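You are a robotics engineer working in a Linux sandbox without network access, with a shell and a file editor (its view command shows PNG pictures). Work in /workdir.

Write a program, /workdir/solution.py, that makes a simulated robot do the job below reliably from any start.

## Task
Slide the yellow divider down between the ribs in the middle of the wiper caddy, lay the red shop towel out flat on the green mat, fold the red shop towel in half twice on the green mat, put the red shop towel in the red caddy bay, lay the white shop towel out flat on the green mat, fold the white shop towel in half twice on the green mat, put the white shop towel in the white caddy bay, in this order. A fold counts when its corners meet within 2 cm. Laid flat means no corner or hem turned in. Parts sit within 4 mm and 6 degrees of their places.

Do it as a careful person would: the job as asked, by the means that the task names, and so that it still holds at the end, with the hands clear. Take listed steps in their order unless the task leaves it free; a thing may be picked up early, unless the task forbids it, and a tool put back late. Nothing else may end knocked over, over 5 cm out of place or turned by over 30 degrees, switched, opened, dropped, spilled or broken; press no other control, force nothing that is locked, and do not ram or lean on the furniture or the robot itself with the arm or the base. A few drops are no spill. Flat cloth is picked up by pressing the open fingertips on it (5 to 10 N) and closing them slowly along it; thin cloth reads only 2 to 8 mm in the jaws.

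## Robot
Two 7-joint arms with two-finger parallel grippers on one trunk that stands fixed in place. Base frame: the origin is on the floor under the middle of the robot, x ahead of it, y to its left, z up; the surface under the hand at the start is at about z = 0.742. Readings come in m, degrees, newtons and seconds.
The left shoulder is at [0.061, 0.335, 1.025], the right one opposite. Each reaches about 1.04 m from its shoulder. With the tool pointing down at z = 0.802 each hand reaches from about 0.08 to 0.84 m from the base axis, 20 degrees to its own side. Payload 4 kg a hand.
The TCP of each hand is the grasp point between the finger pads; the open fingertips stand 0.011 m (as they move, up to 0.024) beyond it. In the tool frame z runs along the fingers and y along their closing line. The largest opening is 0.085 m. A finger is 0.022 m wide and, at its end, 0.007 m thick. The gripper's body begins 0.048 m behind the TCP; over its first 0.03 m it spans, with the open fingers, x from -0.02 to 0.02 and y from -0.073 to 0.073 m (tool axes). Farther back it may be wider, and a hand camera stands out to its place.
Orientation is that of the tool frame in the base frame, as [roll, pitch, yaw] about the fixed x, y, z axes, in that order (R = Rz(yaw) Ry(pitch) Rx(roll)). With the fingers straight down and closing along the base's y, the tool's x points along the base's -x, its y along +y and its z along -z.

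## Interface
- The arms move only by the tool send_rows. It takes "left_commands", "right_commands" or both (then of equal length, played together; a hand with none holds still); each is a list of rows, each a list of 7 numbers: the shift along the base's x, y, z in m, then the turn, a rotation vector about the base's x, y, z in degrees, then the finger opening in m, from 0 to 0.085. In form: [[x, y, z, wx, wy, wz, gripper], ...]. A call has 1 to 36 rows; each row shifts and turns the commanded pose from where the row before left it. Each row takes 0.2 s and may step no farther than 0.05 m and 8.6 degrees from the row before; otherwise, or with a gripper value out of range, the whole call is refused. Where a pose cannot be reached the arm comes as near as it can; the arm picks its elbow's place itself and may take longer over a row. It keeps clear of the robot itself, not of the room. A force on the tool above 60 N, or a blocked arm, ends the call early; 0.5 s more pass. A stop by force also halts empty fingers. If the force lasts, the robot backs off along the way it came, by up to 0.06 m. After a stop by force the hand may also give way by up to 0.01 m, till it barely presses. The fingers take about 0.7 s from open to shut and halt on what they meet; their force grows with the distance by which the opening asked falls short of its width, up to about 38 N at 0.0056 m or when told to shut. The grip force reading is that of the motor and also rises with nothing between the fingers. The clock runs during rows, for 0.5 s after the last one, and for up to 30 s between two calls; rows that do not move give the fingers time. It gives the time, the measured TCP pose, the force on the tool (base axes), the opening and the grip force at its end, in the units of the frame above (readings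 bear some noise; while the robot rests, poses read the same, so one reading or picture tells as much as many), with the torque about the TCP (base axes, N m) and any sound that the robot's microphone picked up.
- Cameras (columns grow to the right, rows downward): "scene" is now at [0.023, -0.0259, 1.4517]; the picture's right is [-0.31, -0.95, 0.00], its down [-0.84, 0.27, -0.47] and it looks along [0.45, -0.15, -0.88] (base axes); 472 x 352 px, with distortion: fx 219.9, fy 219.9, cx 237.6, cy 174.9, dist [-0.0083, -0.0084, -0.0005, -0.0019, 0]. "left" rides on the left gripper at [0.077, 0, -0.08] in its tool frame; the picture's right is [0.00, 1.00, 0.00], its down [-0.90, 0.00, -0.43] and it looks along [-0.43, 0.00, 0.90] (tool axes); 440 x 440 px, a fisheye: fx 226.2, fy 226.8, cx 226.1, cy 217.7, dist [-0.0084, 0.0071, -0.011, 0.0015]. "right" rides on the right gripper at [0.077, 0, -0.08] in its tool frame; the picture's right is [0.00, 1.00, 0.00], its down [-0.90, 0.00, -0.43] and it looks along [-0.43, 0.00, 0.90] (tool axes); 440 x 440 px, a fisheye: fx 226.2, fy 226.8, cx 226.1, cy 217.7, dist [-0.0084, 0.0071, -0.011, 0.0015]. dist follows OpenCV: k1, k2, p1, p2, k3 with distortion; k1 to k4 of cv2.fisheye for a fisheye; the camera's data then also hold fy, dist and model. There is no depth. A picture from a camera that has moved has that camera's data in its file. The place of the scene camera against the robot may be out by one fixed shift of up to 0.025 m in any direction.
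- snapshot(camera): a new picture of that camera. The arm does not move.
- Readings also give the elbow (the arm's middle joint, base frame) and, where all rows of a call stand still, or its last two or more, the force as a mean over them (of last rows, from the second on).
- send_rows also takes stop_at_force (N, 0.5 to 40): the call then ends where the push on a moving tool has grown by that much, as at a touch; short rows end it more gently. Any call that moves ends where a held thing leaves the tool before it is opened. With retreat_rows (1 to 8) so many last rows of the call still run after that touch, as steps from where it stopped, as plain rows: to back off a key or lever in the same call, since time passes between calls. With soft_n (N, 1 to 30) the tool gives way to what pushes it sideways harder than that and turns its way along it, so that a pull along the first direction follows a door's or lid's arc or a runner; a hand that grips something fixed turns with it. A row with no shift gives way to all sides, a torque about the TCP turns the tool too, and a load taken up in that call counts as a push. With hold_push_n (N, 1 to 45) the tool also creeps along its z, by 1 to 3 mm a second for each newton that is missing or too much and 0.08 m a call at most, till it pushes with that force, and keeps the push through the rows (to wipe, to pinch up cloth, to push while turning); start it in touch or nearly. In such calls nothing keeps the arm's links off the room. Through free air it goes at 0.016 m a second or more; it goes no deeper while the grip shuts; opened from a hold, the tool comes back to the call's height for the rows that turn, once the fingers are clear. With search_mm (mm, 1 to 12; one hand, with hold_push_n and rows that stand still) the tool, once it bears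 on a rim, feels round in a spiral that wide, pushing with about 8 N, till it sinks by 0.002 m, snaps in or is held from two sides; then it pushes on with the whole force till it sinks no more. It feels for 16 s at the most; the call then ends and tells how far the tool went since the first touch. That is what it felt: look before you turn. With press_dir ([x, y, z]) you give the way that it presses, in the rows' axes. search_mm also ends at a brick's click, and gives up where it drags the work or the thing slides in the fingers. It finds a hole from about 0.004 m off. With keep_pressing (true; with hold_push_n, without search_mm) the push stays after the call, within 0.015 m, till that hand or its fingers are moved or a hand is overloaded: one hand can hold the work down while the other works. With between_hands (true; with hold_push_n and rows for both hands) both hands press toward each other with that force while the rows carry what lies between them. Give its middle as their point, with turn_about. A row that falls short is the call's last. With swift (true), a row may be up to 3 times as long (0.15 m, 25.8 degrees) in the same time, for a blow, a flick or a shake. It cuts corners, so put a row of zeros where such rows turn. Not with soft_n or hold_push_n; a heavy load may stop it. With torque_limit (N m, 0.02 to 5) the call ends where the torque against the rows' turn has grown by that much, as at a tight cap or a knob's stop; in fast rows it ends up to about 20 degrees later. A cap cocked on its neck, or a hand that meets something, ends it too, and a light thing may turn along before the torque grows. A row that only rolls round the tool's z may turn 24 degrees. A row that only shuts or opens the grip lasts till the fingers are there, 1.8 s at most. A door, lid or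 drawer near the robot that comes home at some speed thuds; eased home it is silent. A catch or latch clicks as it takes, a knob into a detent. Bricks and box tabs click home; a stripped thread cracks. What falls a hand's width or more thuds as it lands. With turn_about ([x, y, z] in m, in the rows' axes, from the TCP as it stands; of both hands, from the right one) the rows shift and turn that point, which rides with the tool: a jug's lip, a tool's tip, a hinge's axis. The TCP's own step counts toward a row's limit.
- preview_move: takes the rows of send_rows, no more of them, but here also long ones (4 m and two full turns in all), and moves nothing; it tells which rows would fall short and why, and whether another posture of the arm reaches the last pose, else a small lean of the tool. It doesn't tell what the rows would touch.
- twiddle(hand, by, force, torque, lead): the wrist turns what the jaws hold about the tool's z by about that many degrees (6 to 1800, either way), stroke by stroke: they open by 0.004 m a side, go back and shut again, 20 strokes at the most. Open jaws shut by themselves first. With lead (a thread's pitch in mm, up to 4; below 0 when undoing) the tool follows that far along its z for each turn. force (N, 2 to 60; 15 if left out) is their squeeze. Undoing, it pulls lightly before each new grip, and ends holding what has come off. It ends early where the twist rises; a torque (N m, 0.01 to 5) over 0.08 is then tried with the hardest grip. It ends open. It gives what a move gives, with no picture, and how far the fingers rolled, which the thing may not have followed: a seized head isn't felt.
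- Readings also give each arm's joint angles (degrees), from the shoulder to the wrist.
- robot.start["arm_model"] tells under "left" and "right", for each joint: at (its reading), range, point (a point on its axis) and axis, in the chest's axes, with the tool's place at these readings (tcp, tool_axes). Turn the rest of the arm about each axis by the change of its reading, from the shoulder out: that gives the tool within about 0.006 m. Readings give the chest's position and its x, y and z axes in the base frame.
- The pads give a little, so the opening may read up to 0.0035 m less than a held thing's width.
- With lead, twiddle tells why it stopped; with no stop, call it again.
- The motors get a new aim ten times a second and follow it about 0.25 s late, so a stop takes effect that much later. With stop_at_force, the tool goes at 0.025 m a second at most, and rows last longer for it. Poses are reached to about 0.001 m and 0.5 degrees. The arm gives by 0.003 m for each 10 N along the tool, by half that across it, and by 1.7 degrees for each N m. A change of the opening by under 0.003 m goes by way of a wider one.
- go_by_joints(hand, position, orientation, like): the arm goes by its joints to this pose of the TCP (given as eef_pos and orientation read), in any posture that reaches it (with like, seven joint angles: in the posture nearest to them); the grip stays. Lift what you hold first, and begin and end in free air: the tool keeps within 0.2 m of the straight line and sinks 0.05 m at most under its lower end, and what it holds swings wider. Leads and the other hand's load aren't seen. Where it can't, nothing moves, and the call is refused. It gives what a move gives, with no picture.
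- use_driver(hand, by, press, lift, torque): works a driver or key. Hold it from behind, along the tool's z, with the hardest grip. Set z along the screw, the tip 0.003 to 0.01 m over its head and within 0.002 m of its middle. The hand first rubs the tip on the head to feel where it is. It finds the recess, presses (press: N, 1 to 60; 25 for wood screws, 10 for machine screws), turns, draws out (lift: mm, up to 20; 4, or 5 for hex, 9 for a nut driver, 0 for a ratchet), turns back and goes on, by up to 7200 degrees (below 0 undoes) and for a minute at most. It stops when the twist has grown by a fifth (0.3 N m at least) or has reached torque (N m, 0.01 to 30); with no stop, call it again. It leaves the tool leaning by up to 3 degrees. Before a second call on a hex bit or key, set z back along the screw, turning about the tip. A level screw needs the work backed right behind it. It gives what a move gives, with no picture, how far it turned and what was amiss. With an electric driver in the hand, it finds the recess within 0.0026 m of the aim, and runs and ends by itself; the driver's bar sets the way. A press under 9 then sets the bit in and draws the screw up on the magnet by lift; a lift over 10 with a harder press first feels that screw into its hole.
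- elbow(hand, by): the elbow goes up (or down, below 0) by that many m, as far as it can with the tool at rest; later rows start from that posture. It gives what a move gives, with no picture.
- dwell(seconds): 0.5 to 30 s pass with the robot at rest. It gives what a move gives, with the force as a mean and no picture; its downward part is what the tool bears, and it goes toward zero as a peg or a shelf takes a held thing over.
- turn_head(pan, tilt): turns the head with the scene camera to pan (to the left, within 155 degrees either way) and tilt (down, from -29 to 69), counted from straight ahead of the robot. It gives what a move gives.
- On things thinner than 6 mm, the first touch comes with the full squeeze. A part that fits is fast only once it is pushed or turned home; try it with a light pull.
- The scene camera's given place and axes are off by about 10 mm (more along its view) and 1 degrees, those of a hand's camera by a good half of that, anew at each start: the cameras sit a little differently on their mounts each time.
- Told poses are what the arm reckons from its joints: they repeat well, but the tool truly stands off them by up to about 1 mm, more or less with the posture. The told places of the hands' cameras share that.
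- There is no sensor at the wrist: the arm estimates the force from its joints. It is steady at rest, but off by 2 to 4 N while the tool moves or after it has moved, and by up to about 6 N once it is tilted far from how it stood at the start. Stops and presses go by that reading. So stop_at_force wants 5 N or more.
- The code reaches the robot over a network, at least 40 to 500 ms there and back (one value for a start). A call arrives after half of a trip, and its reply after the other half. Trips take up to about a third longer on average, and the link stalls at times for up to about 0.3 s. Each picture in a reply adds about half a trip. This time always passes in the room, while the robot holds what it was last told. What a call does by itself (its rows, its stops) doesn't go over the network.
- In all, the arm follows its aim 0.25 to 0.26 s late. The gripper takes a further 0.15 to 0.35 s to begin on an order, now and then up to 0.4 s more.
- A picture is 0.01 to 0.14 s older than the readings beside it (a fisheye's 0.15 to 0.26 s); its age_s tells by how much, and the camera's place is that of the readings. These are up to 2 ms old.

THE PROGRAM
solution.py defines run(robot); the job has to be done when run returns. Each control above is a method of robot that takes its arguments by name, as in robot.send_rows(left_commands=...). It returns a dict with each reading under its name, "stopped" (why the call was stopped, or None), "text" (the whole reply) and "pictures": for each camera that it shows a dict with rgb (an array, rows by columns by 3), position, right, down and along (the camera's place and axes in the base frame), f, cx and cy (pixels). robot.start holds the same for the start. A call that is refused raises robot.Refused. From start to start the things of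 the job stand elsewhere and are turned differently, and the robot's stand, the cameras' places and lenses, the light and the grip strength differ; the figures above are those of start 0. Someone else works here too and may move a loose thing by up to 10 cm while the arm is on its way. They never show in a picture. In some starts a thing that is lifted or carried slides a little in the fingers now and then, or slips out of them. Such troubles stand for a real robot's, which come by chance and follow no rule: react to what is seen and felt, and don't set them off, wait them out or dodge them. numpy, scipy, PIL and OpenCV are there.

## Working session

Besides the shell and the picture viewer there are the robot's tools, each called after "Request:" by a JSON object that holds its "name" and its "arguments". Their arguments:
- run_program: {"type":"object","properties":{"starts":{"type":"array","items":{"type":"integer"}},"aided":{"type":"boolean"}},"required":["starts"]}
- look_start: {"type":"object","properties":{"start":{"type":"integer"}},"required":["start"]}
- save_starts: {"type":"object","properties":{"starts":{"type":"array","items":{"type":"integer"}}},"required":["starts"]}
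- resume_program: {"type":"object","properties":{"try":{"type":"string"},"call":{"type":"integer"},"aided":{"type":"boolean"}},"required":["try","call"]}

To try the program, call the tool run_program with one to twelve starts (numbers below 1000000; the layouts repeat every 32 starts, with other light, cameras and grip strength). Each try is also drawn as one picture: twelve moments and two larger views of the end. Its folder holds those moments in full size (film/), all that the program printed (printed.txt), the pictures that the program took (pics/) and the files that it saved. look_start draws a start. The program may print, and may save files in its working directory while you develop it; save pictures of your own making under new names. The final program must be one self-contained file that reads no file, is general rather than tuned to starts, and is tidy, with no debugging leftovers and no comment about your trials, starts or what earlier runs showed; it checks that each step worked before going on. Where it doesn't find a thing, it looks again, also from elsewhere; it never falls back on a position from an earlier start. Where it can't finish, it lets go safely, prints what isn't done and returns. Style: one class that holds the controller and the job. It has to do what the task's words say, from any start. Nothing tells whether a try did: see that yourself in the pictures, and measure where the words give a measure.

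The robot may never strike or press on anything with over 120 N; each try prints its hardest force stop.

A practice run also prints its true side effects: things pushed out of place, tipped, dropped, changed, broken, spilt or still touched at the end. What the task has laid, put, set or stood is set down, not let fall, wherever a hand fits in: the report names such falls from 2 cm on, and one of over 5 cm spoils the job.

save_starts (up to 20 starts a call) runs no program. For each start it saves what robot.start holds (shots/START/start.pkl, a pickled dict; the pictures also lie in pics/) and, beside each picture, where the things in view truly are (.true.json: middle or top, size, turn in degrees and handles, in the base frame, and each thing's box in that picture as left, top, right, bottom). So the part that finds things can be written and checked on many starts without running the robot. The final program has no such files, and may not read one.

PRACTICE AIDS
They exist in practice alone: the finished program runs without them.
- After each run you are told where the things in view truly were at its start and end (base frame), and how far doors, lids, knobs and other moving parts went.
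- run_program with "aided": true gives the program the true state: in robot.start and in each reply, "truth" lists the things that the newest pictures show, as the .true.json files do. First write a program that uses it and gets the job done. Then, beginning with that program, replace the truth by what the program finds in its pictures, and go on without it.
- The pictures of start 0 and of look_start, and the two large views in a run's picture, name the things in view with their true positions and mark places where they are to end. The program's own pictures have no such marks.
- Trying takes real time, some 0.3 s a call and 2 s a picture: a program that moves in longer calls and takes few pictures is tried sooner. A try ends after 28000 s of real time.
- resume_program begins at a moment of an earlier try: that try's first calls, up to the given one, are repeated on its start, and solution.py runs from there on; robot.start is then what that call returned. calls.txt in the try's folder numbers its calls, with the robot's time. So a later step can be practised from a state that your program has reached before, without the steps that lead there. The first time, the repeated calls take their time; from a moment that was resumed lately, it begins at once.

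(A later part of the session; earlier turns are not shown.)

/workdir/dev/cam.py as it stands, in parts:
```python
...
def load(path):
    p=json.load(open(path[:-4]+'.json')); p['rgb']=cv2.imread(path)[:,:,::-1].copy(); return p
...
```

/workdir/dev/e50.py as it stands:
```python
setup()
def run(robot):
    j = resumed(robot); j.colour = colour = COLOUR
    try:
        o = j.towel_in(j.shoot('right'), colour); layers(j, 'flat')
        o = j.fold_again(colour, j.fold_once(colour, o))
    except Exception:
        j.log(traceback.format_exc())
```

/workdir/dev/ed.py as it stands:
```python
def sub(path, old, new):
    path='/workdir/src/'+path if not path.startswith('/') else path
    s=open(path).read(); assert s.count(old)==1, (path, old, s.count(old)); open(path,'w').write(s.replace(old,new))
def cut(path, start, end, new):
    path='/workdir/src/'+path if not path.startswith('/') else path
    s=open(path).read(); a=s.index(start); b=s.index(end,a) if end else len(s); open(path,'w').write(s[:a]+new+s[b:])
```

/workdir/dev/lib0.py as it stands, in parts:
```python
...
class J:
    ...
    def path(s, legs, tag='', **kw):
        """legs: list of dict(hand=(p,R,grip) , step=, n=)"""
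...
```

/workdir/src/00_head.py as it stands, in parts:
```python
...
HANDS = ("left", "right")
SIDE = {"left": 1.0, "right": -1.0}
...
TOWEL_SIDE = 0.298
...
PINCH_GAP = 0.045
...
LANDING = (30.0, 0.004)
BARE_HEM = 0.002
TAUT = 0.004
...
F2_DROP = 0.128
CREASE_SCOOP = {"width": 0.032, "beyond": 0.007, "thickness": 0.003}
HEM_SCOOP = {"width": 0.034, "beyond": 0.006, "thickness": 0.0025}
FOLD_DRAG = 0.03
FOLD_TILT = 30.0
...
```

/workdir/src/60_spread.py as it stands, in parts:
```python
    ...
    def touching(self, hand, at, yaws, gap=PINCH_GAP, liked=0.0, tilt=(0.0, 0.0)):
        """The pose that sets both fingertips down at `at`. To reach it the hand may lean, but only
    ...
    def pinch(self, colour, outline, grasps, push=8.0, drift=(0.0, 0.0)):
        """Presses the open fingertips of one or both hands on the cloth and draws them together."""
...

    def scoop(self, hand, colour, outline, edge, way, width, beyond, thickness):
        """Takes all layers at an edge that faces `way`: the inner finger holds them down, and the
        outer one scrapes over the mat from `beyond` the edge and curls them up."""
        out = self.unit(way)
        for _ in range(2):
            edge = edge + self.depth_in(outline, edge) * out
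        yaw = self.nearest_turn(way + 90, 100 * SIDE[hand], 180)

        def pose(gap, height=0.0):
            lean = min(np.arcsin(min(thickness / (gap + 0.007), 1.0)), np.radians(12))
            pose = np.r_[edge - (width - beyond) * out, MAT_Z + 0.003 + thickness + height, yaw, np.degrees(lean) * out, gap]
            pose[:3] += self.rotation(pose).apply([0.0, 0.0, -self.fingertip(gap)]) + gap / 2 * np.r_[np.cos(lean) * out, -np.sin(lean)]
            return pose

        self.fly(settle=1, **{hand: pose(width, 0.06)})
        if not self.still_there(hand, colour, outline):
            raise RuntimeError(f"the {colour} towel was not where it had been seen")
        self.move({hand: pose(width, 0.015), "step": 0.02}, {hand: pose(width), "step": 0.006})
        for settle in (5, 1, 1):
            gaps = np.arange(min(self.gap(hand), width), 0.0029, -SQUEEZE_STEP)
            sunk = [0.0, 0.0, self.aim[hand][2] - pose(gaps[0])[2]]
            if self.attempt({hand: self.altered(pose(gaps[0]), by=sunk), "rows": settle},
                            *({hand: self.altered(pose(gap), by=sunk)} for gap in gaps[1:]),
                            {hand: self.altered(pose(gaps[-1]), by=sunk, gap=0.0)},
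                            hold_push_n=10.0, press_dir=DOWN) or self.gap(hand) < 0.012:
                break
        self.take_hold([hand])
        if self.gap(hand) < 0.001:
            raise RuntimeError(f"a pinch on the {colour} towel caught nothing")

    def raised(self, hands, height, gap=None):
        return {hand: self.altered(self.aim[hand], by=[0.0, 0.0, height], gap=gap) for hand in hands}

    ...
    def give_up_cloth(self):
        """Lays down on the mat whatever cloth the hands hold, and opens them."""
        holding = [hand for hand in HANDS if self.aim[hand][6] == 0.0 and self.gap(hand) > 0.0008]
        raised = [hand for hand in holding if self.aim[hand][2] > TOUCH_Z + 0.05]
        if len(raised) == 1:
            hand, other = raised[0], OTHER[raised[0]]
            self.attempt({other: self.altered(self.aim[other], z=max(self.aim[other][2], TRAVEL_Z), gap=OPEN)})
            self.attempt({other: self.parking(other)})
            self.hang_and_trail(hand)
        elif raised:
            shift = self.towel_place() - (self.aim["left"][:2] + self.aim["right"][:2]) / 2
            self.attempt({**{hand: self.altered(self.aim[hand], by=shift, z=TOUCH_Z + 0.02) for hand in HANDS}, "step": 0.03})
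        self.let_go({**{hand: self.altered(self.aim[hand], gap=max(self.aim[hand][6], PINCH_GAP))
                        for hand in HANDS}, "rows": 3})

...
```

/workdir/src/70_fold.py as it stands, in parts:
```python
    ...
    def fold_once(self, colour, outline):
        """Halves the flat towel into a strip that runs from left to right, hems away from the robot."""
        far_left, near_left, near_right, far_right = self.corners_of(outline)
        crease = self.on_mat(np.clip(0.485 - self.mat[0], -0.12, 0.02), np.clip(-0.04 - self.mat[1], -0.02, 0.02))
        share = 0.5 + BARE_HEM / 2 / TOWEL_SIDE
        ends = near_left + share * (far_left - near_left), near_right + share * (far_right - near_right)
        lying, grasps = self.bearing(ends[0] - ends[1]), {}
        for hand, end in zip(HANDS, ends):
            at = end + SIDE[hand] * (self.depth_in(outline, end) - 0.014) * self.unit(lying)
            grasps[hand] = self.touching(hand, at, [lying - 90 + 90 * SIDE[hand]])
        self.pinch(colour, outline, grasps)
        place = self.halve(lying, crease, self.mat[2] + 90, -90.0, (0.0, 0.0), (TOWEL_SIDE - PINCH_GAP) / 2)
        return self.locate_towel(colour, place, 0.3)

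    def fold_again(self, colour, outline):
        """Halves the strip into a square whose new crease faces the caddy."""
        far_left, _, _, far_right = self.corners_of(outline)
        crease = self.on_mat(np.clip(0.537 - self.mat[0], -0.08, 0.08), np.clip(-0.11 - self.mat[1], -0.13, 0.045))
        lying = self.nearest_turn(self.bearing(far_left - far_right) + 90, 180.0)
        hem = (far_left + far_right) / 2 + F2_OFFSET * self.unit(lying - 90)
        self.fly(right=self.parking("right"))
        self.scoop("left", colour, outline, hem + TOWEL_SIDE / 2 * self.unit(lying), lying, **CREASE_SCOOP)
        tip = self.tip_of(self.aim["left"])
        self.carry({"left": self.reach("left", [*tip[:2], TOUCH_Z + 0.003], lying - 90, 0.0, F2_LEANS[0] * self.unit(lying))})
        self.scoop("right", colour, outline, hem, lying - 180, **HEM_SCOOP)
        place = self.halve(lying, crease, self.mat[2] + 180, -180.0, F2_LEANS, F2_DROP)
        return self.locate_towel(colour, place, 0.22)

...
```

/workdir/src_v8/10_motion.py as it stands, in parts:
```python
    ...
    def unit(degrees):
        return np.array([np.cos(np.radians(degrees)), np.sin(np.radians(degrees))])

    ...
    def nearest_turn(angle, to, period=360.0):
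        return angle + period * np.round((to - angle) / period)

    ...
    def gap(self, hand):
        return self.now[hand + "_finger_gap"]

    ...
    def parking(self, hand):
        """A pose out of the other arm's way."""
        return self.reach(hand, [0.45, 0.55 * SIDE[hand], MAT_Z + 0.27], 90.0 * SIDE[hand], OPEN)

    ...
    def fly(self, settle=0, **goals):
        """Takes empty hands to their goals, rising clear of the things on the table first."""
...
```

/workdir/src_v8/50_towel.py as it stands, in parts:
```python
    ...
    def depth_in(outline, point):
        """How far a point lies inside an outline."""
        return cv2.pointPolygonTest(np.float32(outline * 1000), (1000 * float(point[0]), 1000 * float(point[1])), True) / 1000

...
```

View /workdir/pics/m.png

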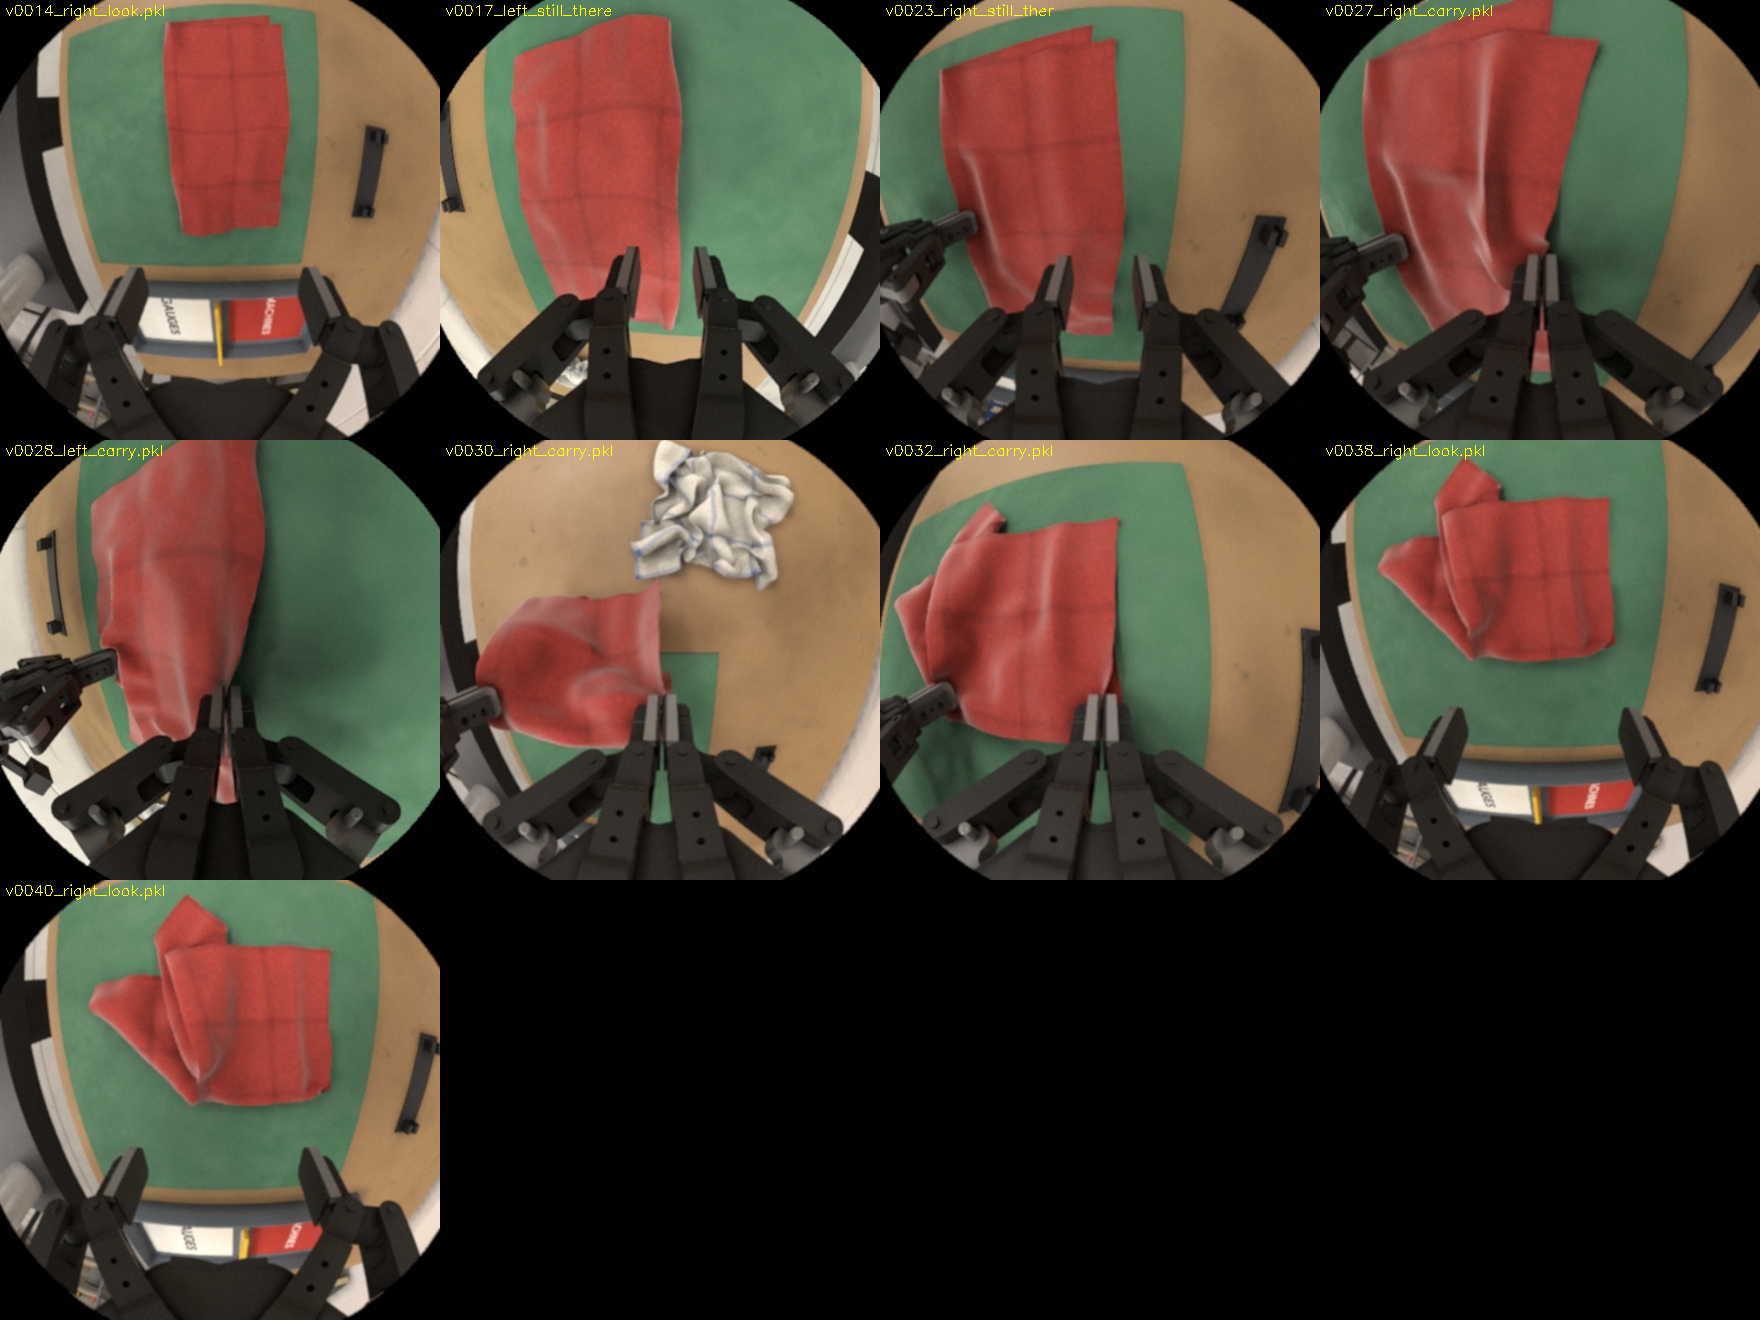

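```bash
cd /workdir && grep -h "PHASE F1" runs/070_*/log.txt runs/071_*/log.txt runs/072_*/log.txt | cut -c4-140; ls runs | awk -F_ '{print $1}' | uniq -c | tail -30 | tr '\n' ' '; grep -n "share" src_v8/70_fold.py; sed -n '/def halve/,/def fold_once/p' src_v8/70_fold.py
```

```text
PHASE F1 max 10 x [ 3. -3. -1.  2.] y [-148. -148.  143.  152.] z [1. 3. 5. 3.] at [ 615. -101.] top 0.758 open 0.52 gap 84.7 85.1
PHASE F1 max 8 x [-3.  2.  1.  0.] y [-150. -150.  146.  153.] z [1. 1. 5. 1.] at [612. -57.] top 0.757 open 0.52 gap 85.1 85.1
PHASE F1 max 5 x [ 1.  0.  0. -1.] y [-151. -148.  149.  151.] z [1. 5. 2. 2.] at [618. -68.] top 0.757 open 0.51 gap 85.1 85.1
PHASE F1 max 6 x [-2. -3.  1.  3.] y [-149. -151.  147.  152.] z [1. 2. 4. 1.] at [612. -13.] top 0.76 open 0.51 gap 85.3 85.3
PHASE F1 max 3 x [ 1. -1.  0. -1.] y [-150. -150.  148.  151.] z [4. 4. 1. 1.] at [618. -27.] top 0.757 open 0.52 gap 85.3 85.3
PHASE F1 max 11 x [-2.  4. -6.  2.] y [-150. -150.  146.  154.] z [1. 1. 4. 1.] at [ 616. -106.] top 0.76 open 0.52 gap 85.3 85.3
PHASE F1 max 8 x [ 4.  0. -2. -3.] y [-152. -145.  147.  151.] z [3. 3. 1. 1.] at [ 616. -122.] top 0.757 open 0.52 gap 85.3 85.3
PHASE F1 max 11 x [ 1.  1. -3.  1.] y [-150. -150.  150.  150.] z [ 3.  4. 11.  1.] at [618. -51.] top 0.758 open 0.51 gap 85.2 85.2
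PHASE F1 max 17 x [-15.   2.   8.   4.] y [-151. -150.  149.  151.] z [1. 1. 3. 1.] at [ 609. -158.] top 0.758 open 0.53 gap 85.3 85.3
PHASE F1 max 12 x [ 1. -2. -1.  1.] y [-148. -148.  142.  154.] z [1. 2. 5. 1.] at [615. -32.] top 0.757 open 0.51 gap 85.3 85.3
PHASE F1 max 7 x [ 2.  1.  1. -5.] y [-151. -148.  152.  148.] z [1. 2. 1. 1.] at [617. -30.] top 0.755 open 0.52 gap 85.3 85.3
PHASE F1 max 6 x [ 2.  0. -4.  2.] y [-150. -151.  150.  151.] z [1. 5. 5. 1.] at [618. -13.] top 0.758 open 0.52 gap 85.0 85.0
PHASE F1 max 13 x [ 4. -2. -0. -2.] y [-144. -152.  142.  154.] z [1. 4. 4. 1.] at [ 614. -158.] top 0.758 open 0.51 gap 85.1 84.8
PHASE F1 max 4 x [ 0. -3.  2.  0.] y [-148. -152.  150.  150.] z [2. 2. 1. 1.] at [ 618. -170.] top 0.758 open 0.51 gap 85.1 85.1
PHASE F1 max 14 x [ 8. -1. -9.  3.] y [-150. -148.  146.  152.] z [1. 3. 5. 1.] at [607. -44.] top 0.756 open 0.51 gap 85.1 85.1
PHASE F1 max 7 x [ 3. -1. -2.  1.] y [-147. -150.  146.  151.] z [1. 1. 5. 1.] at [ 616. -113.] top 0.757 open 0.51 gap 85.1 85.1
PHASE F1 max 21 x [ 10.   7.   0. -18.] y [-146. -154.  145.  154.] z [1. 2. 6. 1.] at [611. -56.] top 0.768 open 0.53 gap 85.1 85.1
PHASE F1 max 18 x [-9.  9.  5. -4.] y [-151. -147.  149.  150.] z [1. 1. 5. 1.] at [601.  -7.] top 0.757 open 0.53 gap 84.8 84.8
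PHASE F1 max 12 x [ 3.  0. -2. -2.] y [-146. -152.  143.  155.] z [1. 1. 3. 1.] at [ 615. -116.] top 0.757 open 0.52 gap 84.8 85.3
PHASE F1 max 12 x [ 5. -4. -1. -1.] y [-146. -152.  144.  155.] z [1. 3. 5. 1.] at [ 613. -163.] top 0.758 open 0.52 gap 85.1 84.8
PHASE F1 max 11 x [ 3. -2. -1. -1.] y [-148. -149.  143.  154.] z [1. 6. 2. 1.] at [615. -31.] top 0.757 open 0.51 gap 85.1 85.1
PHASE F1 max 22 x [ 6.  4. -8. -2.] y [-146. -146.  139.  153.] z [ 1.  2. 17.  1.] at [613. -63.] top 0.759 open 0.51 gap 85.2 85.2
PHASE F1 max 12 x [ 5. -3. -3.  2.] y [-147. -147.  142.  153.] z [1. 7. 4. 1.] at [ 612. -165.] top 0.758 open 0.52 gap 85.3 84.8
PHASE F1 max 12 x [ 3.  2. -5.  1.] y [-150. -149.  148.  152.] z [ 1.  4. 10.  1.] at [616. -32.] top 0.758 open 0.52 gap 85.3 85.3
PHASE F1 max 10 x [ 3. -1. -3.  1.] y [-150. -148.  149.  150.] z [ 1. 10.  3.  1.] at [616.  -2.] top 0.758 open 0.52 gap 85.0 85.0
PHASE F1 max 6 x [-8. -5.  7.  5.] y [-148. -152.  148.  153.] z [1. 1. 3. 1.] at [ 610. -169.] top 0.757 open 0.5 gap 85.1 85.1
PHASE F1 max 24 x [  5.   8.   5. -19.] y [-146. -152.  148.  152.] z [1. 7. 1. 1.] at [ 608. -154.] top 0.764 open 0.52 gap 85.1 85.1
PHASE F1 max 8 x [ 3. -0. -2. -0.] y [-150. -146.  145.  152.] z [1. 5. 4. 1.] at [616. -36.] top 0.757 open 0.51 gap 85.2 84.8
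      1 044       1 045       1 046      12 047       1 048       1 049       1 050       1 051       1 052       1 053       1 054       1 055       1 056       1 057       1 058       1 059       1 060       1 061       1 062       1 063       1 064       1 065       1 066       1 067       1 068       1 069      12 070       1 071      12 072       1 073 9:        share = self.area_of(outline) * 2 ** times / TOWEL_SIDE ** 2
11:        return excess.min() > -0.02 and excess.max() < 0.03 and 0.85 < share < 1.15 and self.overhang(outline) < 0.0
81:        share = 0.5 + BARE_HEM / 2 / TOWEL_SIDE
82:        ends = near_left + share * (far_left - near_left), near_right + share * (far_right - near_right)
    def halve(self, colour, outline, ends, crease, along, push, inset, flip, leans, layered):
        """Lifts the towel by the line between two ends till its halves hang together, and trails
        them over the mat so that this line lands at `crease` with the bearing `along`."""
        lying = self.nearest_turn(self.bearing(ends[0] - ends[1]), along)
        turns = {hand: 90 * SIDE[hand] - 90 - flip for hand in HANDS}
        leans = dict(zip(HANDS, leans))
        grasps = {}
        for hand, end in zip(HANDS, ends):
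            at = end + SIDE[hand] * (self.depth_in(outline, end) - inset) * self.unit(lying)
            grasps[hand] = self.touching(hand, at, [lying + turns[hand]], liked=-leans[hand])
        self.pinch(colour, outline, grasps, push)
        if layered:
            self.make_sure_of_layers(colour, outline, grasps, lying)
        start = np.mean([self.tip_of(self.aim[hand])[:2] for hand in HANDS], axis=0)
        half, drop = self.spacing_of(self.aim) / 2 + 0.004, (TOWEL_SIDE - PINCH_GAP) / 2

        def poses(middle, line, height, tilt=0.0, gap=0.0):
            return {hand: self.reach(hand, [*(middle + SIDE[hand] * half * self.unit(line)),
                                            TOUCH_Z + height + 0.0002 * leans[hand]], line + turns[hand], gap,
                                     tilt * self.unit(line + 90) + SIDE[hand] * leans[hand] * self.unit(line))
                    for hand in HANDS}

        def trailing(behind, *rest):
            return poses(crease - behind * self.unit(along + 90), along, *rest)

        self.carry({**poses(start, lying, 0.04), "step": 0.012}, {**poses(start, lying, drop + 0.015), "step": 0.02},
                   {**trailing(FOLD_DRAG + drop + 0.08, drop + 0.028), "step": 0.025}, {"rows": 3})
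        self.carry({**trailing(FOLD_DRAG + drop + 0.01, drop - 0.008), "step": 0.015},
                   {**trailing(FOLD_DRAG + drop / 2, drop / 2 + 0.003, FOLD_TILT / 2), "step": 0.015},
                   {**trailing(FOLD_DRAG + 0.015, 0.025, FOLD_TILT), "step": 0.015},
                   {**trailing(0.015, 0.012, FOLD_TILT), "step": 0.012}, {**trailing(0.0, 0.006, FOLD_TILT), "step": 0.01})
        self.let_go({**trailing(0.0, 0.009, FOLD_TILT, 0.021), "rows": 3, "ramp": True},
                    {**trailing(-0.028, 0.042, FOLD_TILT, 0.021), "step": 0.01})
        self.move(self.raised(HANDS, 0.07))
        self.fly(left=self.parking("left"))
        return crease - (TOWEL_SIDE / 4 - PINCH_GAP / 2) * self.unit(along + 90)

    def fold_once(self, colour, outline):
```

```bash
cd /workdir && cat > /tmp/e2.py <<'EOF'
import sys; sys.path.insert(0, 'dev')
from ed import *
sub('00_head.py','BARE_HEM = 0.002','BARE_HEM = 0.01\nFOLD_GAP = 0.034')
sub('00_head.py','HEM_SCOOP = {"width": 0.034','HEM_SCOOP = {"width": 0.038')
sub('70_fold.py','''[lying - 90 + 90 * SIDE[hand]])''','''[lying - 90 + 90 * SIDE[hand]], FOLD_GAP)''')
sub('70_fold.py','''(TOWEL_SIDE - PINCH_GAP) / 2)''','''(TOWEL_SIDE - FOLD_GAP) / 2)''')
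EOF
python3 /tmp/e2.py && ./mk.sh dev/state.py dev/b4.py dev/e50.py dev/args.py
cat > dev/raw.py <<'EOF'
# raw.py COLS SIZE files... : the raw pictures side by side
import pickle,sys,numpy as np,cv2
from PIL import Image
cols,size=int(sys.argv[1]),int(sys.argv[2]); ims=[]
for f in sys.argv[3:]:
    v=pickle.load(open(f,'rb')); im=cv2.resize(np.ascontiguousarray(v['rgb']),(size,size),interpolation=cv2.INTER_AREA if size<440 else cv2.INTER_CUBIC)
    cv2.putText(im,f.split('start')[-1][:24],(5,15),0,0.5,(255,255,0),1); ims.append(im)
while len(ims)%cols: ims.append(ims[0]*0)
Image.fromarray(np.vstack([np.hstack(ims[i:i+cols]) for i in range(0,len(ims),cols)])).save('/workdir/pics/m.png')
EOF
```

```text
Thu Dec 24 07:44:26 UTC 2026
```

Request:
{"name": "resume_program", "arguments": {"try": "070_start1", "call": 78, "aided": true}}

```text
start 1: the program ran to its end; ended at 256 s after 38 calls; force stops 0; side effects: none; picture: runs/074_start1/film.png
truly, at the start (base frame, m): yellow divider middle [0.764, -0.128, 0.774], turned -91.0 degrees; red shop towel middle [0.404, 0.232, 0.754], its own corners [[0.333, 0.3, 0.747], [0.352, 0.215, 0.766], [0.497, 0.167, 0.741], [0.465, 0.313, 0.741]], 27% lying open; green mat top [0.483, -0.09, 0.742], turned -90.0 degrees; red caddy bay top [0.62, -0.425, 0.744], turned -90.0 degrees; white shop towel middle [0.653, 0.291, 0.751], its own corners [[0.562, 0.201, 0.741], [0.713, 0.191, 0.741], [0.751, 0.347, 0.741], [0.627, 0.369, 0.76]], 33% lying open; white caddy bay top [0.42, -0.425, 0.744], turned -90.0 degrees; wiper caddy middle [0.52, -0.425, 0.762], turned -90.0 degrees; divider rest middle [0.764, -0.128, 0.751], turned -91.0 degrees
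truly, at the end (base frame, m): yellow divider middle [0.52, -0.424, 0.774], turned -90.0 degrees; red shop towel middle [0.514, -0.049, 0.752], its own corners [[0.485, 0.081, 0.743], [0.529, 0.054, 0.743], [0.601, -0.006, 0.743], [0.592, -0.002, 0.746]], 32% lying open; green mat top [0.483, -0.09, 0.742], turned -90.0 degrees; red caddy bay top [0.62, -0.425, 0.744], turned -90.0 degrees; white shop towel middle [0.653, 0.291, 0.751], its own corners [[0.562, 0.201, 0.741], [0.713, 0.191, 0.741], [0.751, 0.347, 0.741], [0.627, 0.37, 0.76]], 33% lying open; white caddy bay top [0.42, -0.425, 0.744], turned -90.0 degrees; divider rest middle [0.764, -0.128, 0.751], turned -91.0 degrees; wiper caddy middle [0.52, -0.425, 0.762], turned -90.0 degrees
```

```bash
cd /workdir; d=$(ls -d runs/* | tail -1); grep -h "PHASE\|TROUBLE\|Error\|squeeze\|scoop<\|!!" $d/log.txt | cut -c1-220; python3 dev/raw.py 4 360 $(ls $d/v00[1-4]*.pkl)
```

```text
   PHASE flat red t 0 sides [302. 294. 292. 300.] diag [426. 414.] z [1. 1. 1. 4.] top 0.75 open 0.99
[5] t=187.3 squeeze<pinch | l10 [0.4943, 0.059, 0.7672] F=[-2.6, 0.0, 8.6] gap=2.0 g=43.8 j7=36 | r10 [0.51, -0.2064, 0.7673] F=[-0.7, 0.5, 7.0] gap=1.7 g=43.8 j7=50
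   PHASE F1 max 11 x [  3   0  -4   0] y [-148 -149 144 154] z [  1   2   5   1] at [618 -64] top 0.757 0.52 gap 85.1 85.1
[18] t=218.9 scoop<fold_again | l6 [0.4807, -0.0536, 0.7692] F=[0.3, -0.8, 1.6] gap=32.0 g=0.0 j7=38
[19] t=221.9 scoop<fold_again | l11 [0.4893, -0.056, 0.7666] F=[-5.2, 0.0, 9.6] gap=1.7 g=43.5 j7=31
[24] t=230.1 scoop<fold_again | r6 [0.6112, -0.0525, 0.7686] F=[1.2, -0.4, 1.0] gap=37.6 g=0.0 j7=62
[25] t=233.5 scoop<fold_again | r12 [0.6033, -0.052, 0.7667] F=[2.4, -1.0, 11.2] gap=2.0 g=35.2 j7=64
   PHASE pinched max 292 x [  1   2  -3   0] y [-144 -139 135 148] z [  1   1   5   1] at [624 -62] top 0.761 0.47 gap 1.7 2.0
   PHASE hanging max 142 x [-26  42  46 -61] y [-59 -11  41  28] z [  1  36  71  -1] at [557 119] top 0.918 0.21 gap 1.7 2.0
   PHASE laid max 143 x [-23  49  40 -67] y [ 22 -36 -34  48] z [  1   1   4   1] at [552  32] top 0.786 0.31 gap 1.7 2.0
   PHASE F2 max 145 x [-23  49  40 -67] y [ 22 -38 -34  49] z [  1   1   4   1] at [552  32] top 0.787 0.32 gap 85.1 84.8
```

View /workdir/pics/m.png

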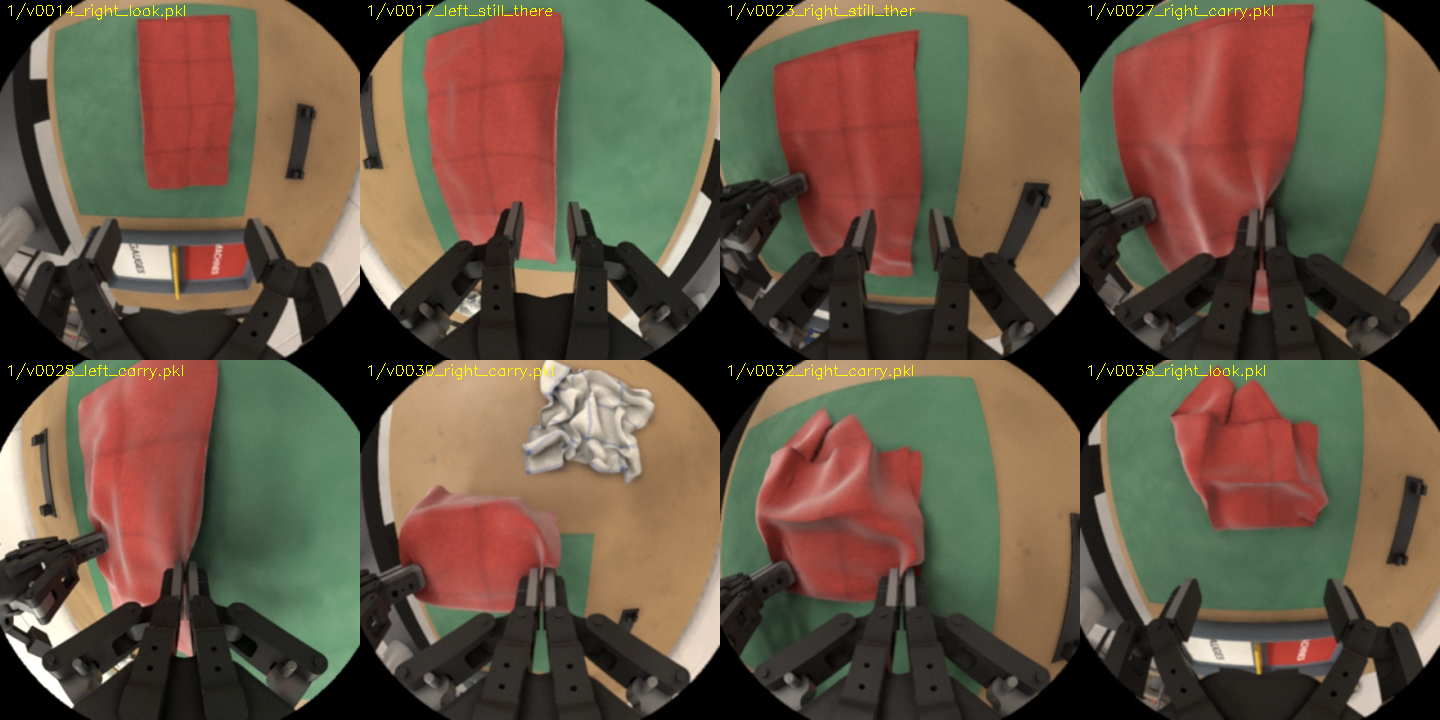

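```bash
cd /workdir; ls -d src_v* ; ls dev; grep -n "scoop" -r src_v*/*.py | head -30; cat dev/e35.py
```

```text
src_v1
src_v2
src_v3
src_v4
src_v5
src_v6
src_v7
src_v8
args.py
b1.py
b2.py
b3.py
b4.py
cam.py
colors.py
corn.py
devbase.py
dt.py
dv.py
e1.py
e10.py
e11.py
e12.py
e13.py
e14.py
e15.py
e16.py
e17.py
e18.py
e19.py
e2.py
e20.py
e21.py
e22.py
e23.py
e24.py
e25.py
e26.py
e27.py
e28.py
e29.py
e3.py
e30.py
e31.py
e32.py
e33.py
e34.py
e35.py
e36.py
e37.py
e38.py
e39.py
e4.py
e40.py
e41.py
e42.py
e43.py
e44.py
e5.py
e50.py
e6.py
e60.py
e7.py
e8.py
e9.py
ed.py
f2lib.py
f2v.py
fl.py
lib0.py
lu.py
mkstate.py
mock.py
mock2.py
off.py
p1.py
ph2.py
phase.py
raw.py
reach.py
scoop.py
seq.py
shear.py
state.py
tab.py
tv.py
which.py
zz.py
HOLD = 0.0
def squeeze2(self, grasps, push, drifts):
    width = max(pose[6] for pose in grasps.values())
    for settle in (4, 1, 1):
        gap = max(map(self.gap, grasps))
        legs = [{**self.raised(grasps, 0.0, gap), "rows": settle}]
        for left in np.linspace(gap, HOLD, max(int(gap / SQUEEZE_STEP), 1) + 1)[1:]:
            legs.append({hand: self.altered(self.aim[hand], gap=left, by=np.r_[np.multiply(drifts[hand], (gap - left) / width), self.fingertip(left) - self.fingertip(gap)]) for hand in grasps})
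        if self.attempt(*legs, hold_push_n=push, press_dir=[0.0, 0.0, -1.0]) or max(map(self.gap, grasps)) < 0.012:
            break
    eased = {hand: self.altered(self.aim[hand], z=self.measured(hand)[2] + 0.001, gap=HOLD) for hand in grasps}
    self.let_go({**eased, "rows": 2})
    for _ in range(2):
        weak = [hand for hand in grasps if self.now[hand + "_grasp_force"] < 13 and (not HOLD or self.gap(hand) > HOLD + 0.002)]
        if weak:
            self.attempt({hand: self.altered(eased[hand], gap=self.gap(hand) + 0.0032) for hand in weak},
                         {hand: eased[hand] for hand in weak})
    for hand in grasps:
        self.aim[hand][6] = HOLD
Dev.squeeze = squeeze2

def corner_near(j, colour, corner, way):
    rgb, seen, places = j.top_view(j.shoot('right'), corner, 0.06, MAT_Z + 0.002, 0.001)
    cloth = cv2.morphologyEx((j.mask_of(rgb, colour) & seen).astype(np.uint8), cv2.MORPH_OPEN, np.ones((5, 5)))
    axes = np.array([j.unit(way), j.unit(way - 90)])
    points = places[cloth > 0] @ axes.T
    points = points[points.sum(axis=1) > points.sum(axis=1).max() - 0.025]
    return np.percentile(points, 97, axis=0) @ axes

def fold2(j, colour, outline, gap=0.046, beyond=0.006, aside=0.02, qin=0.026, qlean=21.0, apex=0.075, tilt=30.0, aim=0.0, loose=0.025, push=11.0, low=0.01, sweep=0.004, qsweep=0.016):
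    still, far_near, near, corner = j.corners_of(outline)
    way = j.bearing(still - corner)
    heading, out = j.unit(way), j.unit(way - 90)
    j.frame = still, way
    edges = {'right': corner - aside * out, 'left': near + qin * out}
    yaws = {'right': way - 270, 'left': way - 90}
    grasps = {}
    for h in HANDS:
        edges[h] = edges[h] - j.depth_in(outline, edges[h]) * heading
        grasps[h] = j.touching(h, edges[h] + (gap / 2 - beyond) * heading, [yaws[h]], gap, liked=-qlean * (h == 'left'), tilt=-END_LEAN * heading)
    j.pinch(colour, outline, grasps, push, {h: END_DRIFT * (gap / 2 - 0.003) * heading for h in HANDS})
    j.phase('pinched')
    start = {h: j.tip_of(j.aim[h])[:2] for h in HANDS}
    short = -aside * out + (aim + beyond - gap) * heading - start['right']
    def pose(share, height, t, g=HOLD, farther=0.0, q=0.0):
        p = {}
        for h in HANDS:
            at = start[h] + share * (still + short) + farther * heading
            p[h] = j.reach(h, [*at, TOUCH_Z + height + (0.004 + q) * (h == 'left')], yaws[h], g, t * tilt * heading - qlean * out * (h == 'left'))
        return p
    j.carry({**pose(0.04, 0.025, 0), "step": 0.01}, {**pose(0.2, 0.7 * apex, 0), "step": 0.015}, {**pose(0.45, apex, 0.0), "step": 0.015}, {"rows": 2})
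    still = corner_near(j, colour, still, way)
    j.frame = still, way
    j.phase('top', False)
    j.carry({**pose(0.62, 0.85 * apex, 0.5), "step": 0.015}, {**pose(0.85, 0.45 * apex, 0.9), "step": 0.015},
            {**pose(1.0, low, 1.0, q=0.008), "step": 0.01})
    j.phase('laid')
    j.let_go({**pose(1.0, low + 0.006, 1.0, loose, q=0.008), "rows": 4, "ramp": True})
    j.phase('opened')
    j.let_go({**pose(1.0, sweep, 0.0, loose, 0.008, qsweep - sweep), "step": 0.005}, {**pose(1.0, sweep, 0.0, loose, 0.03, qsweep - sweep), "step": 0.005})
    j.phase('sliding'); j.shoot('left')
    j.let_go({**pose(1.0, sweep, 0.0, loose, 0.06, qsweep - sweep), "step": 0.005})
    j.phase('swept')
    j.let_go({**pose(1.0, 0.06, 0.0, loose, 0.07), "step": 0.015})
    j.move(j.raised(HANDS, 0.06)); j.fly(left=j.parking('left'))
    return j.close_look(colour, still - 0.07 * (heading + out), 'F2')

def run(robot):
    j, k = resumed(robot)
    j.colour = colour = 'red'
    try:
        o = j.towel_in(j.shoot('right'), colour)
        c = j.corners_of(o); j.frame = c[0], j.bearing(c[0] - c[3]); j.phase('F1', False)
        o = fold2(j, colour, o, **ARGS)
    except Exception:
        j.log(traceback.format_exc())
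```

```bash
cd /workdir && sed -n '/def scoop/,/^    def [a-r]/p' runs/047_start0/solution.py | head -80; grep -n "^[A-Z_]* = " runs/047_start0/solution.py | sed -n 15,50p
```

```text
29:MAT_SIZE = np.array([0.365, 0.4])
30:TOWEL_SIDE = 0.298
31:TOUCH_Z = MAT_Z + FINGERTIP + 0.003
32:PINCH_GAP = 0.045
33:TAIL = 0.014
34:LANDING = (30.0, 0.004)
35:FOLD_PUSH = 8.0
36:END_GAP = 0.045
37:END_BEYOND = 0.006
38:END_LEAN = 3.0
39:END_PUSH = 12.0
40:END_ASIDE = 0.068
41:END_DRIFT = 1.15
42:END_APEX = 0.085
43:END_TILT = 35.0
44:END_AIM = (-0.003, 0.01)
45:JOG_DEPTH = 0.01
46:SQUEEZE_STEP = 0.005
47:DIVIDER_SIZE = np.array([0.194, 0.006, 0.06])
48:DIVIDER_CORNERS = np.array(list(itertools.product((-0.5, 0.5), repeat=3))) * DIVIDER_SIZE
50:STANDING = np.array([0.03, 0.03, 0.0003, 0.2, 0.2, 10.0])
51:LYING = np.array([0.03, 0.001, 0.03, 0.3, 10.0, 0.3])
52:HELD = np.array([0.02, 0.003, 0.0001, 0.1, 0.05, 1.0])
53:SEATED = np.array([0.003, 0.0005, 0.02, 0.1, 3.0, 0.1])
54:CADDY_FLOOR_Z = TABLE_Z + 0.004
55:CADDY_RIM_Z = TABLE_Z + 0.045
56:SEATED_Z = CADDY_FLOOR_Z + DIVIDER_SIZE[2] / 2
57:CADDY_SIZE = np.array([0.4, 0.204])
58:BAY_OFFSET = 0.1
59:LABEL_SIZE = np.array([0.165, 0.17])
62:TABLE_TINT = np.array([0.2, -0.28])
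63:TINTS = (("table", (0.0, 0.0)), ("green", (-0.57, 0.04)), ("red", (0.5, 0.22)),
1343:STARTS = {0: [0.4483, 0.1056, 1.0644], 1: [0.4152, 0.1977, 1.0816], 2: [0.4117, 0.2041, 1.0783], 3: [0.4648, 0.2818, 1.075], 4: [0.4865, 0.2421, 1.0557], 5: [0.5036, 0.203, 0.9941], 6: [0.4649, 0.2811, 1.0601], 7: [0.4351, 0.15, 1.0672], 8: [0.5326, 0.1048, 1.007], 9: [0.505, 0.2755, 1.0309], 10: [0.507, 0.1956, 1.0284], 11: [0.4424, 0.1254, 1.0382], 12: [0.4249, 0.1749, 1.0634], 13: [0.4826, 0.2495, 1.0455], 14: [0.5162, 0.3409, 0.9929], 15: [0.5327, 0.1052, 1.0098], 16: [0.4899, 0.2349, 1.0527], 17: [0.422, 0.1827, 1.0804], 18: [0.5272, 0.1305, 0.9813], 19: [0.4273, 0.169, 1.0799], 20: [0.4764, 0.2627, 1.0024], 21: [0.5089, 0.1896, 0.9987], 22: [0.4901, 0.2345, 1.0525], 23: [0.3744, 0.0352, 1.012], 24: [0.5093, 0.1885, 1.0417], 25: [0.5026, 0.2041, 1.0075], 26: [0.4301, 0.1629, 1.0677], 27: [0.4487, 0.1005, 1.0349], 28: [0.5146, 0.1744, 1.0076], 29: [0.4425, 0.1242, 1.0508], 30: [0.4855, 0.2443, 1.05], 31: [0.469, 0.2756, 1.0458]}
1356:PHASES = 'right'
1365:G = globals()
```

```bash
cd /workdir && cat > /tmp/e3.py <<'EOF'
import sys; sys.path.insert(0, 'dev')
from ed import *
cut('60_spread.py','    def scoop(','    def raised(','''    def scoop(self, hand, colour, outline, edge, way, width, beyond, lean, push, drift):
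        """Takes all layers at an edge that faces `way`: the inner finger holds them down, and the
        outer one scrapes over the mat from `beyond` the edge and curls them up."""
        out = self.unit(way)
        for _ in range(2):
            edge = edge + self.depth_in(outline, edge) * out
        yaw = self.nearest_turn(way + 90, 100 * SIDE[hand], 180)
        grasp = self.touching(hand, edge - (width / 2 - beyond) * out, [yaw], width, tilt=lean * out)
        self.pinch(colour, outline, {hand: grasp}, push, -drift * (width / 2 - 0.003) * out)

    def holds_cloth(self, hand):
        return self.aim[hand][6] == 0.0 and self.gap(hand) > 0.0008

''')
sub('60_spread.py','''                 for hand in HANDS}
        self.fly(settle=1, **goals)''','''                 for hand in HANDS if not self.holds_cloth(hand)}
        self.fly(settle=1, **goals)''')
sub('60_spread.py','if self.aim[hand][6] == 0.0 and self.gap(hand) > 0.0008]','if self.holds_cloth(hand)]')
sub('70_fold.py','''        self.fly(right=self.parking("right"))
''','')
cut('00_head.py','CREASE_SCOOP','FOLD_DRAG =','''CREASE_SCOOP = {"width": 0.032, "beyond": 0.007, "lean": 3.0, "push": 10.0, "drift": 1.0}
HEM_SCOOP = {"width": 0.045, "beyond": 0.006, "lean": 3.0, "push": 12.0, "drift": 1.1}
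''')
EOF
python3 /tmp/e3.py && ./mk.sh dev/state.py dev/b4.py dev/e50.py dev/args.py && python3 dev/mock.py runs/070_start1/v0078* | tail -3
```

```text
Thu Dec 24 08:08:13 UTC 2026
6
mock time 68
```

Request:
{"name": "resume_program", "arguments": {"try": "070_start1", "call": 78, "aided": true}}

```text
start 1: the program ran to its end; ended at 255 s after 37 calls; force stops 0; side effects: none; picture: runs/075_start1/film.png
truly, at the start (base frame, m): yellow divider middle [0.764, -0.128, 0.774], turned -91.0 degrees; red shop towel middle [0.404, 0.232, 0.754], its own corners [[0.333, 0.3, 0.747], [0.352, 0.215, 0.766], [0.497, 0.167, 0.741], [0.465, 0.313, 0.741]], 27% lying open; green mat top [0.483, -0.09, 0.742], turned -90.0 degrees; red caddy bay top [0.62, -0.425, 0.744], turned -90.0 degrees; white shop towel middle [0.653, 0.291, 0.751], its own corners [[0.562, 0.201, 0.741], [0.713, 0.191, 0.741], [0.751, 0.347, 0.741], [0.627, 0.369, 0.76]], 33% lying open; white caddy bay top [0.42, -0.425, 0.744], turned -90.0 degrees; wiper caddy middle [0.52, -0.425, 0.762], turned -90.0 degrees; divider rest middle [0.764, -0.128, 0.751], turned -91.0 degrees
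truly, at the end (base frame, m): yellow divider middle [0.52, -0.424, 0.774], turned -90.0 degrees; red shop towel middle [0.538, -0.07, 0.748], its own corners [[0.597, 0.031, 0.743], [0.609, -0.004, 0.743], [0.613, -0.018, 0.743], [0.608, -0.017, 0.748]], 28% lying open; green mat top [0.483, -0.09, 0.742], turned -90.0 degrees; red caddy bay top [0.62, -0.425, 0.744], turned -90.0 degrees; white shop towel middle [0.653, 0.291, 0.751], its own corners [[0.562, 0.201, 0.741], [0.713, 0.191, 0.741], [0.751, 0.347, 0.741], [0.627, 0.37, 0.76]], 33% lying open; white caddy bay top [0.42, -0.425, 0.744], turned -90.0 degrees; divider rest middle [0.764, -0.128, 0.751], turned -91.0 degrees; wiper caddy middle [0.52, -0.425, 0.762], turned -90.0 degrees
```

```bash
cd /workdir; d=$(ls -d runs/* | tail -1); grep -h "PHASE\|TROUBLE\|Error\|squeeze\|scoop<\|!!" $d/log.txt | cut -c1-220; python3 dev/raw.py 4 360 $(ls $d/v00[1-4]*.pkl)
```

```text
   PHASE flat red t 0 sides [302. 294. 292. 300.] diag [426. 414.] z [1. 1. 1. 4.] top 0.75 open 0.99
[5] t=187.1 squeeze<pinch | l10 [0.4943, 0.0589, 0.7673] F=[-2.5, 0.0, 8.1] gap=2.0 g=43.8 j7=36 | r10 [0.5104, -0.2062, 0.7673] F=[-1.6, -0.1, 7.0] gap=1.7 g=43.6 j7=50
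   PHASE F1 max 12 x [  3  -1  -3   0] y [-148 -151 144 155] z [  1   1   5   1] at [616 -69] top 0.757 0.51 gap 85.1 85.1
[18] t=220.3 squeeze<pinch | l10 [0.491, -0.0621, 0.767] F=[-2.7, 0.7, 9.8] gap=6.3 g=7.6 j7=40
[24] t=232.6 squeeze<pinch | r13 [0.5895, -0.0567, 0.7671] F=[4.0, -0.6, 11.9] gap=2.0 g=43.8 j7=60
   PHASE pinched max 270 x [  9   5 -13  -0] y [-127 -134 125 136] z [  1   2   4   1] at [627 -63] top 0.761 0.44 gap 1.7 2.0
   PHASE hanging max 101 x [ -0   8   6 -14] y [-42 -46  53  35] z [ 42  50  72  17] at [604 109] top 0.918 0.17 gap 1.7 2.0
   PHASE laid max 50 x [ -0   3  -0  -2] y [  1 -13 -19  31] z [  1   1   6   1] at [614  -4] top 0.782 0.26 gap 1.7 2.0
   PHASE F2 max 52 x [  2   6   1 -10] y [ -2 -16 -15  33] z [  1   1   6   1] at [607  -2] top 0.778 0.28 gap 85.1 85.1
```

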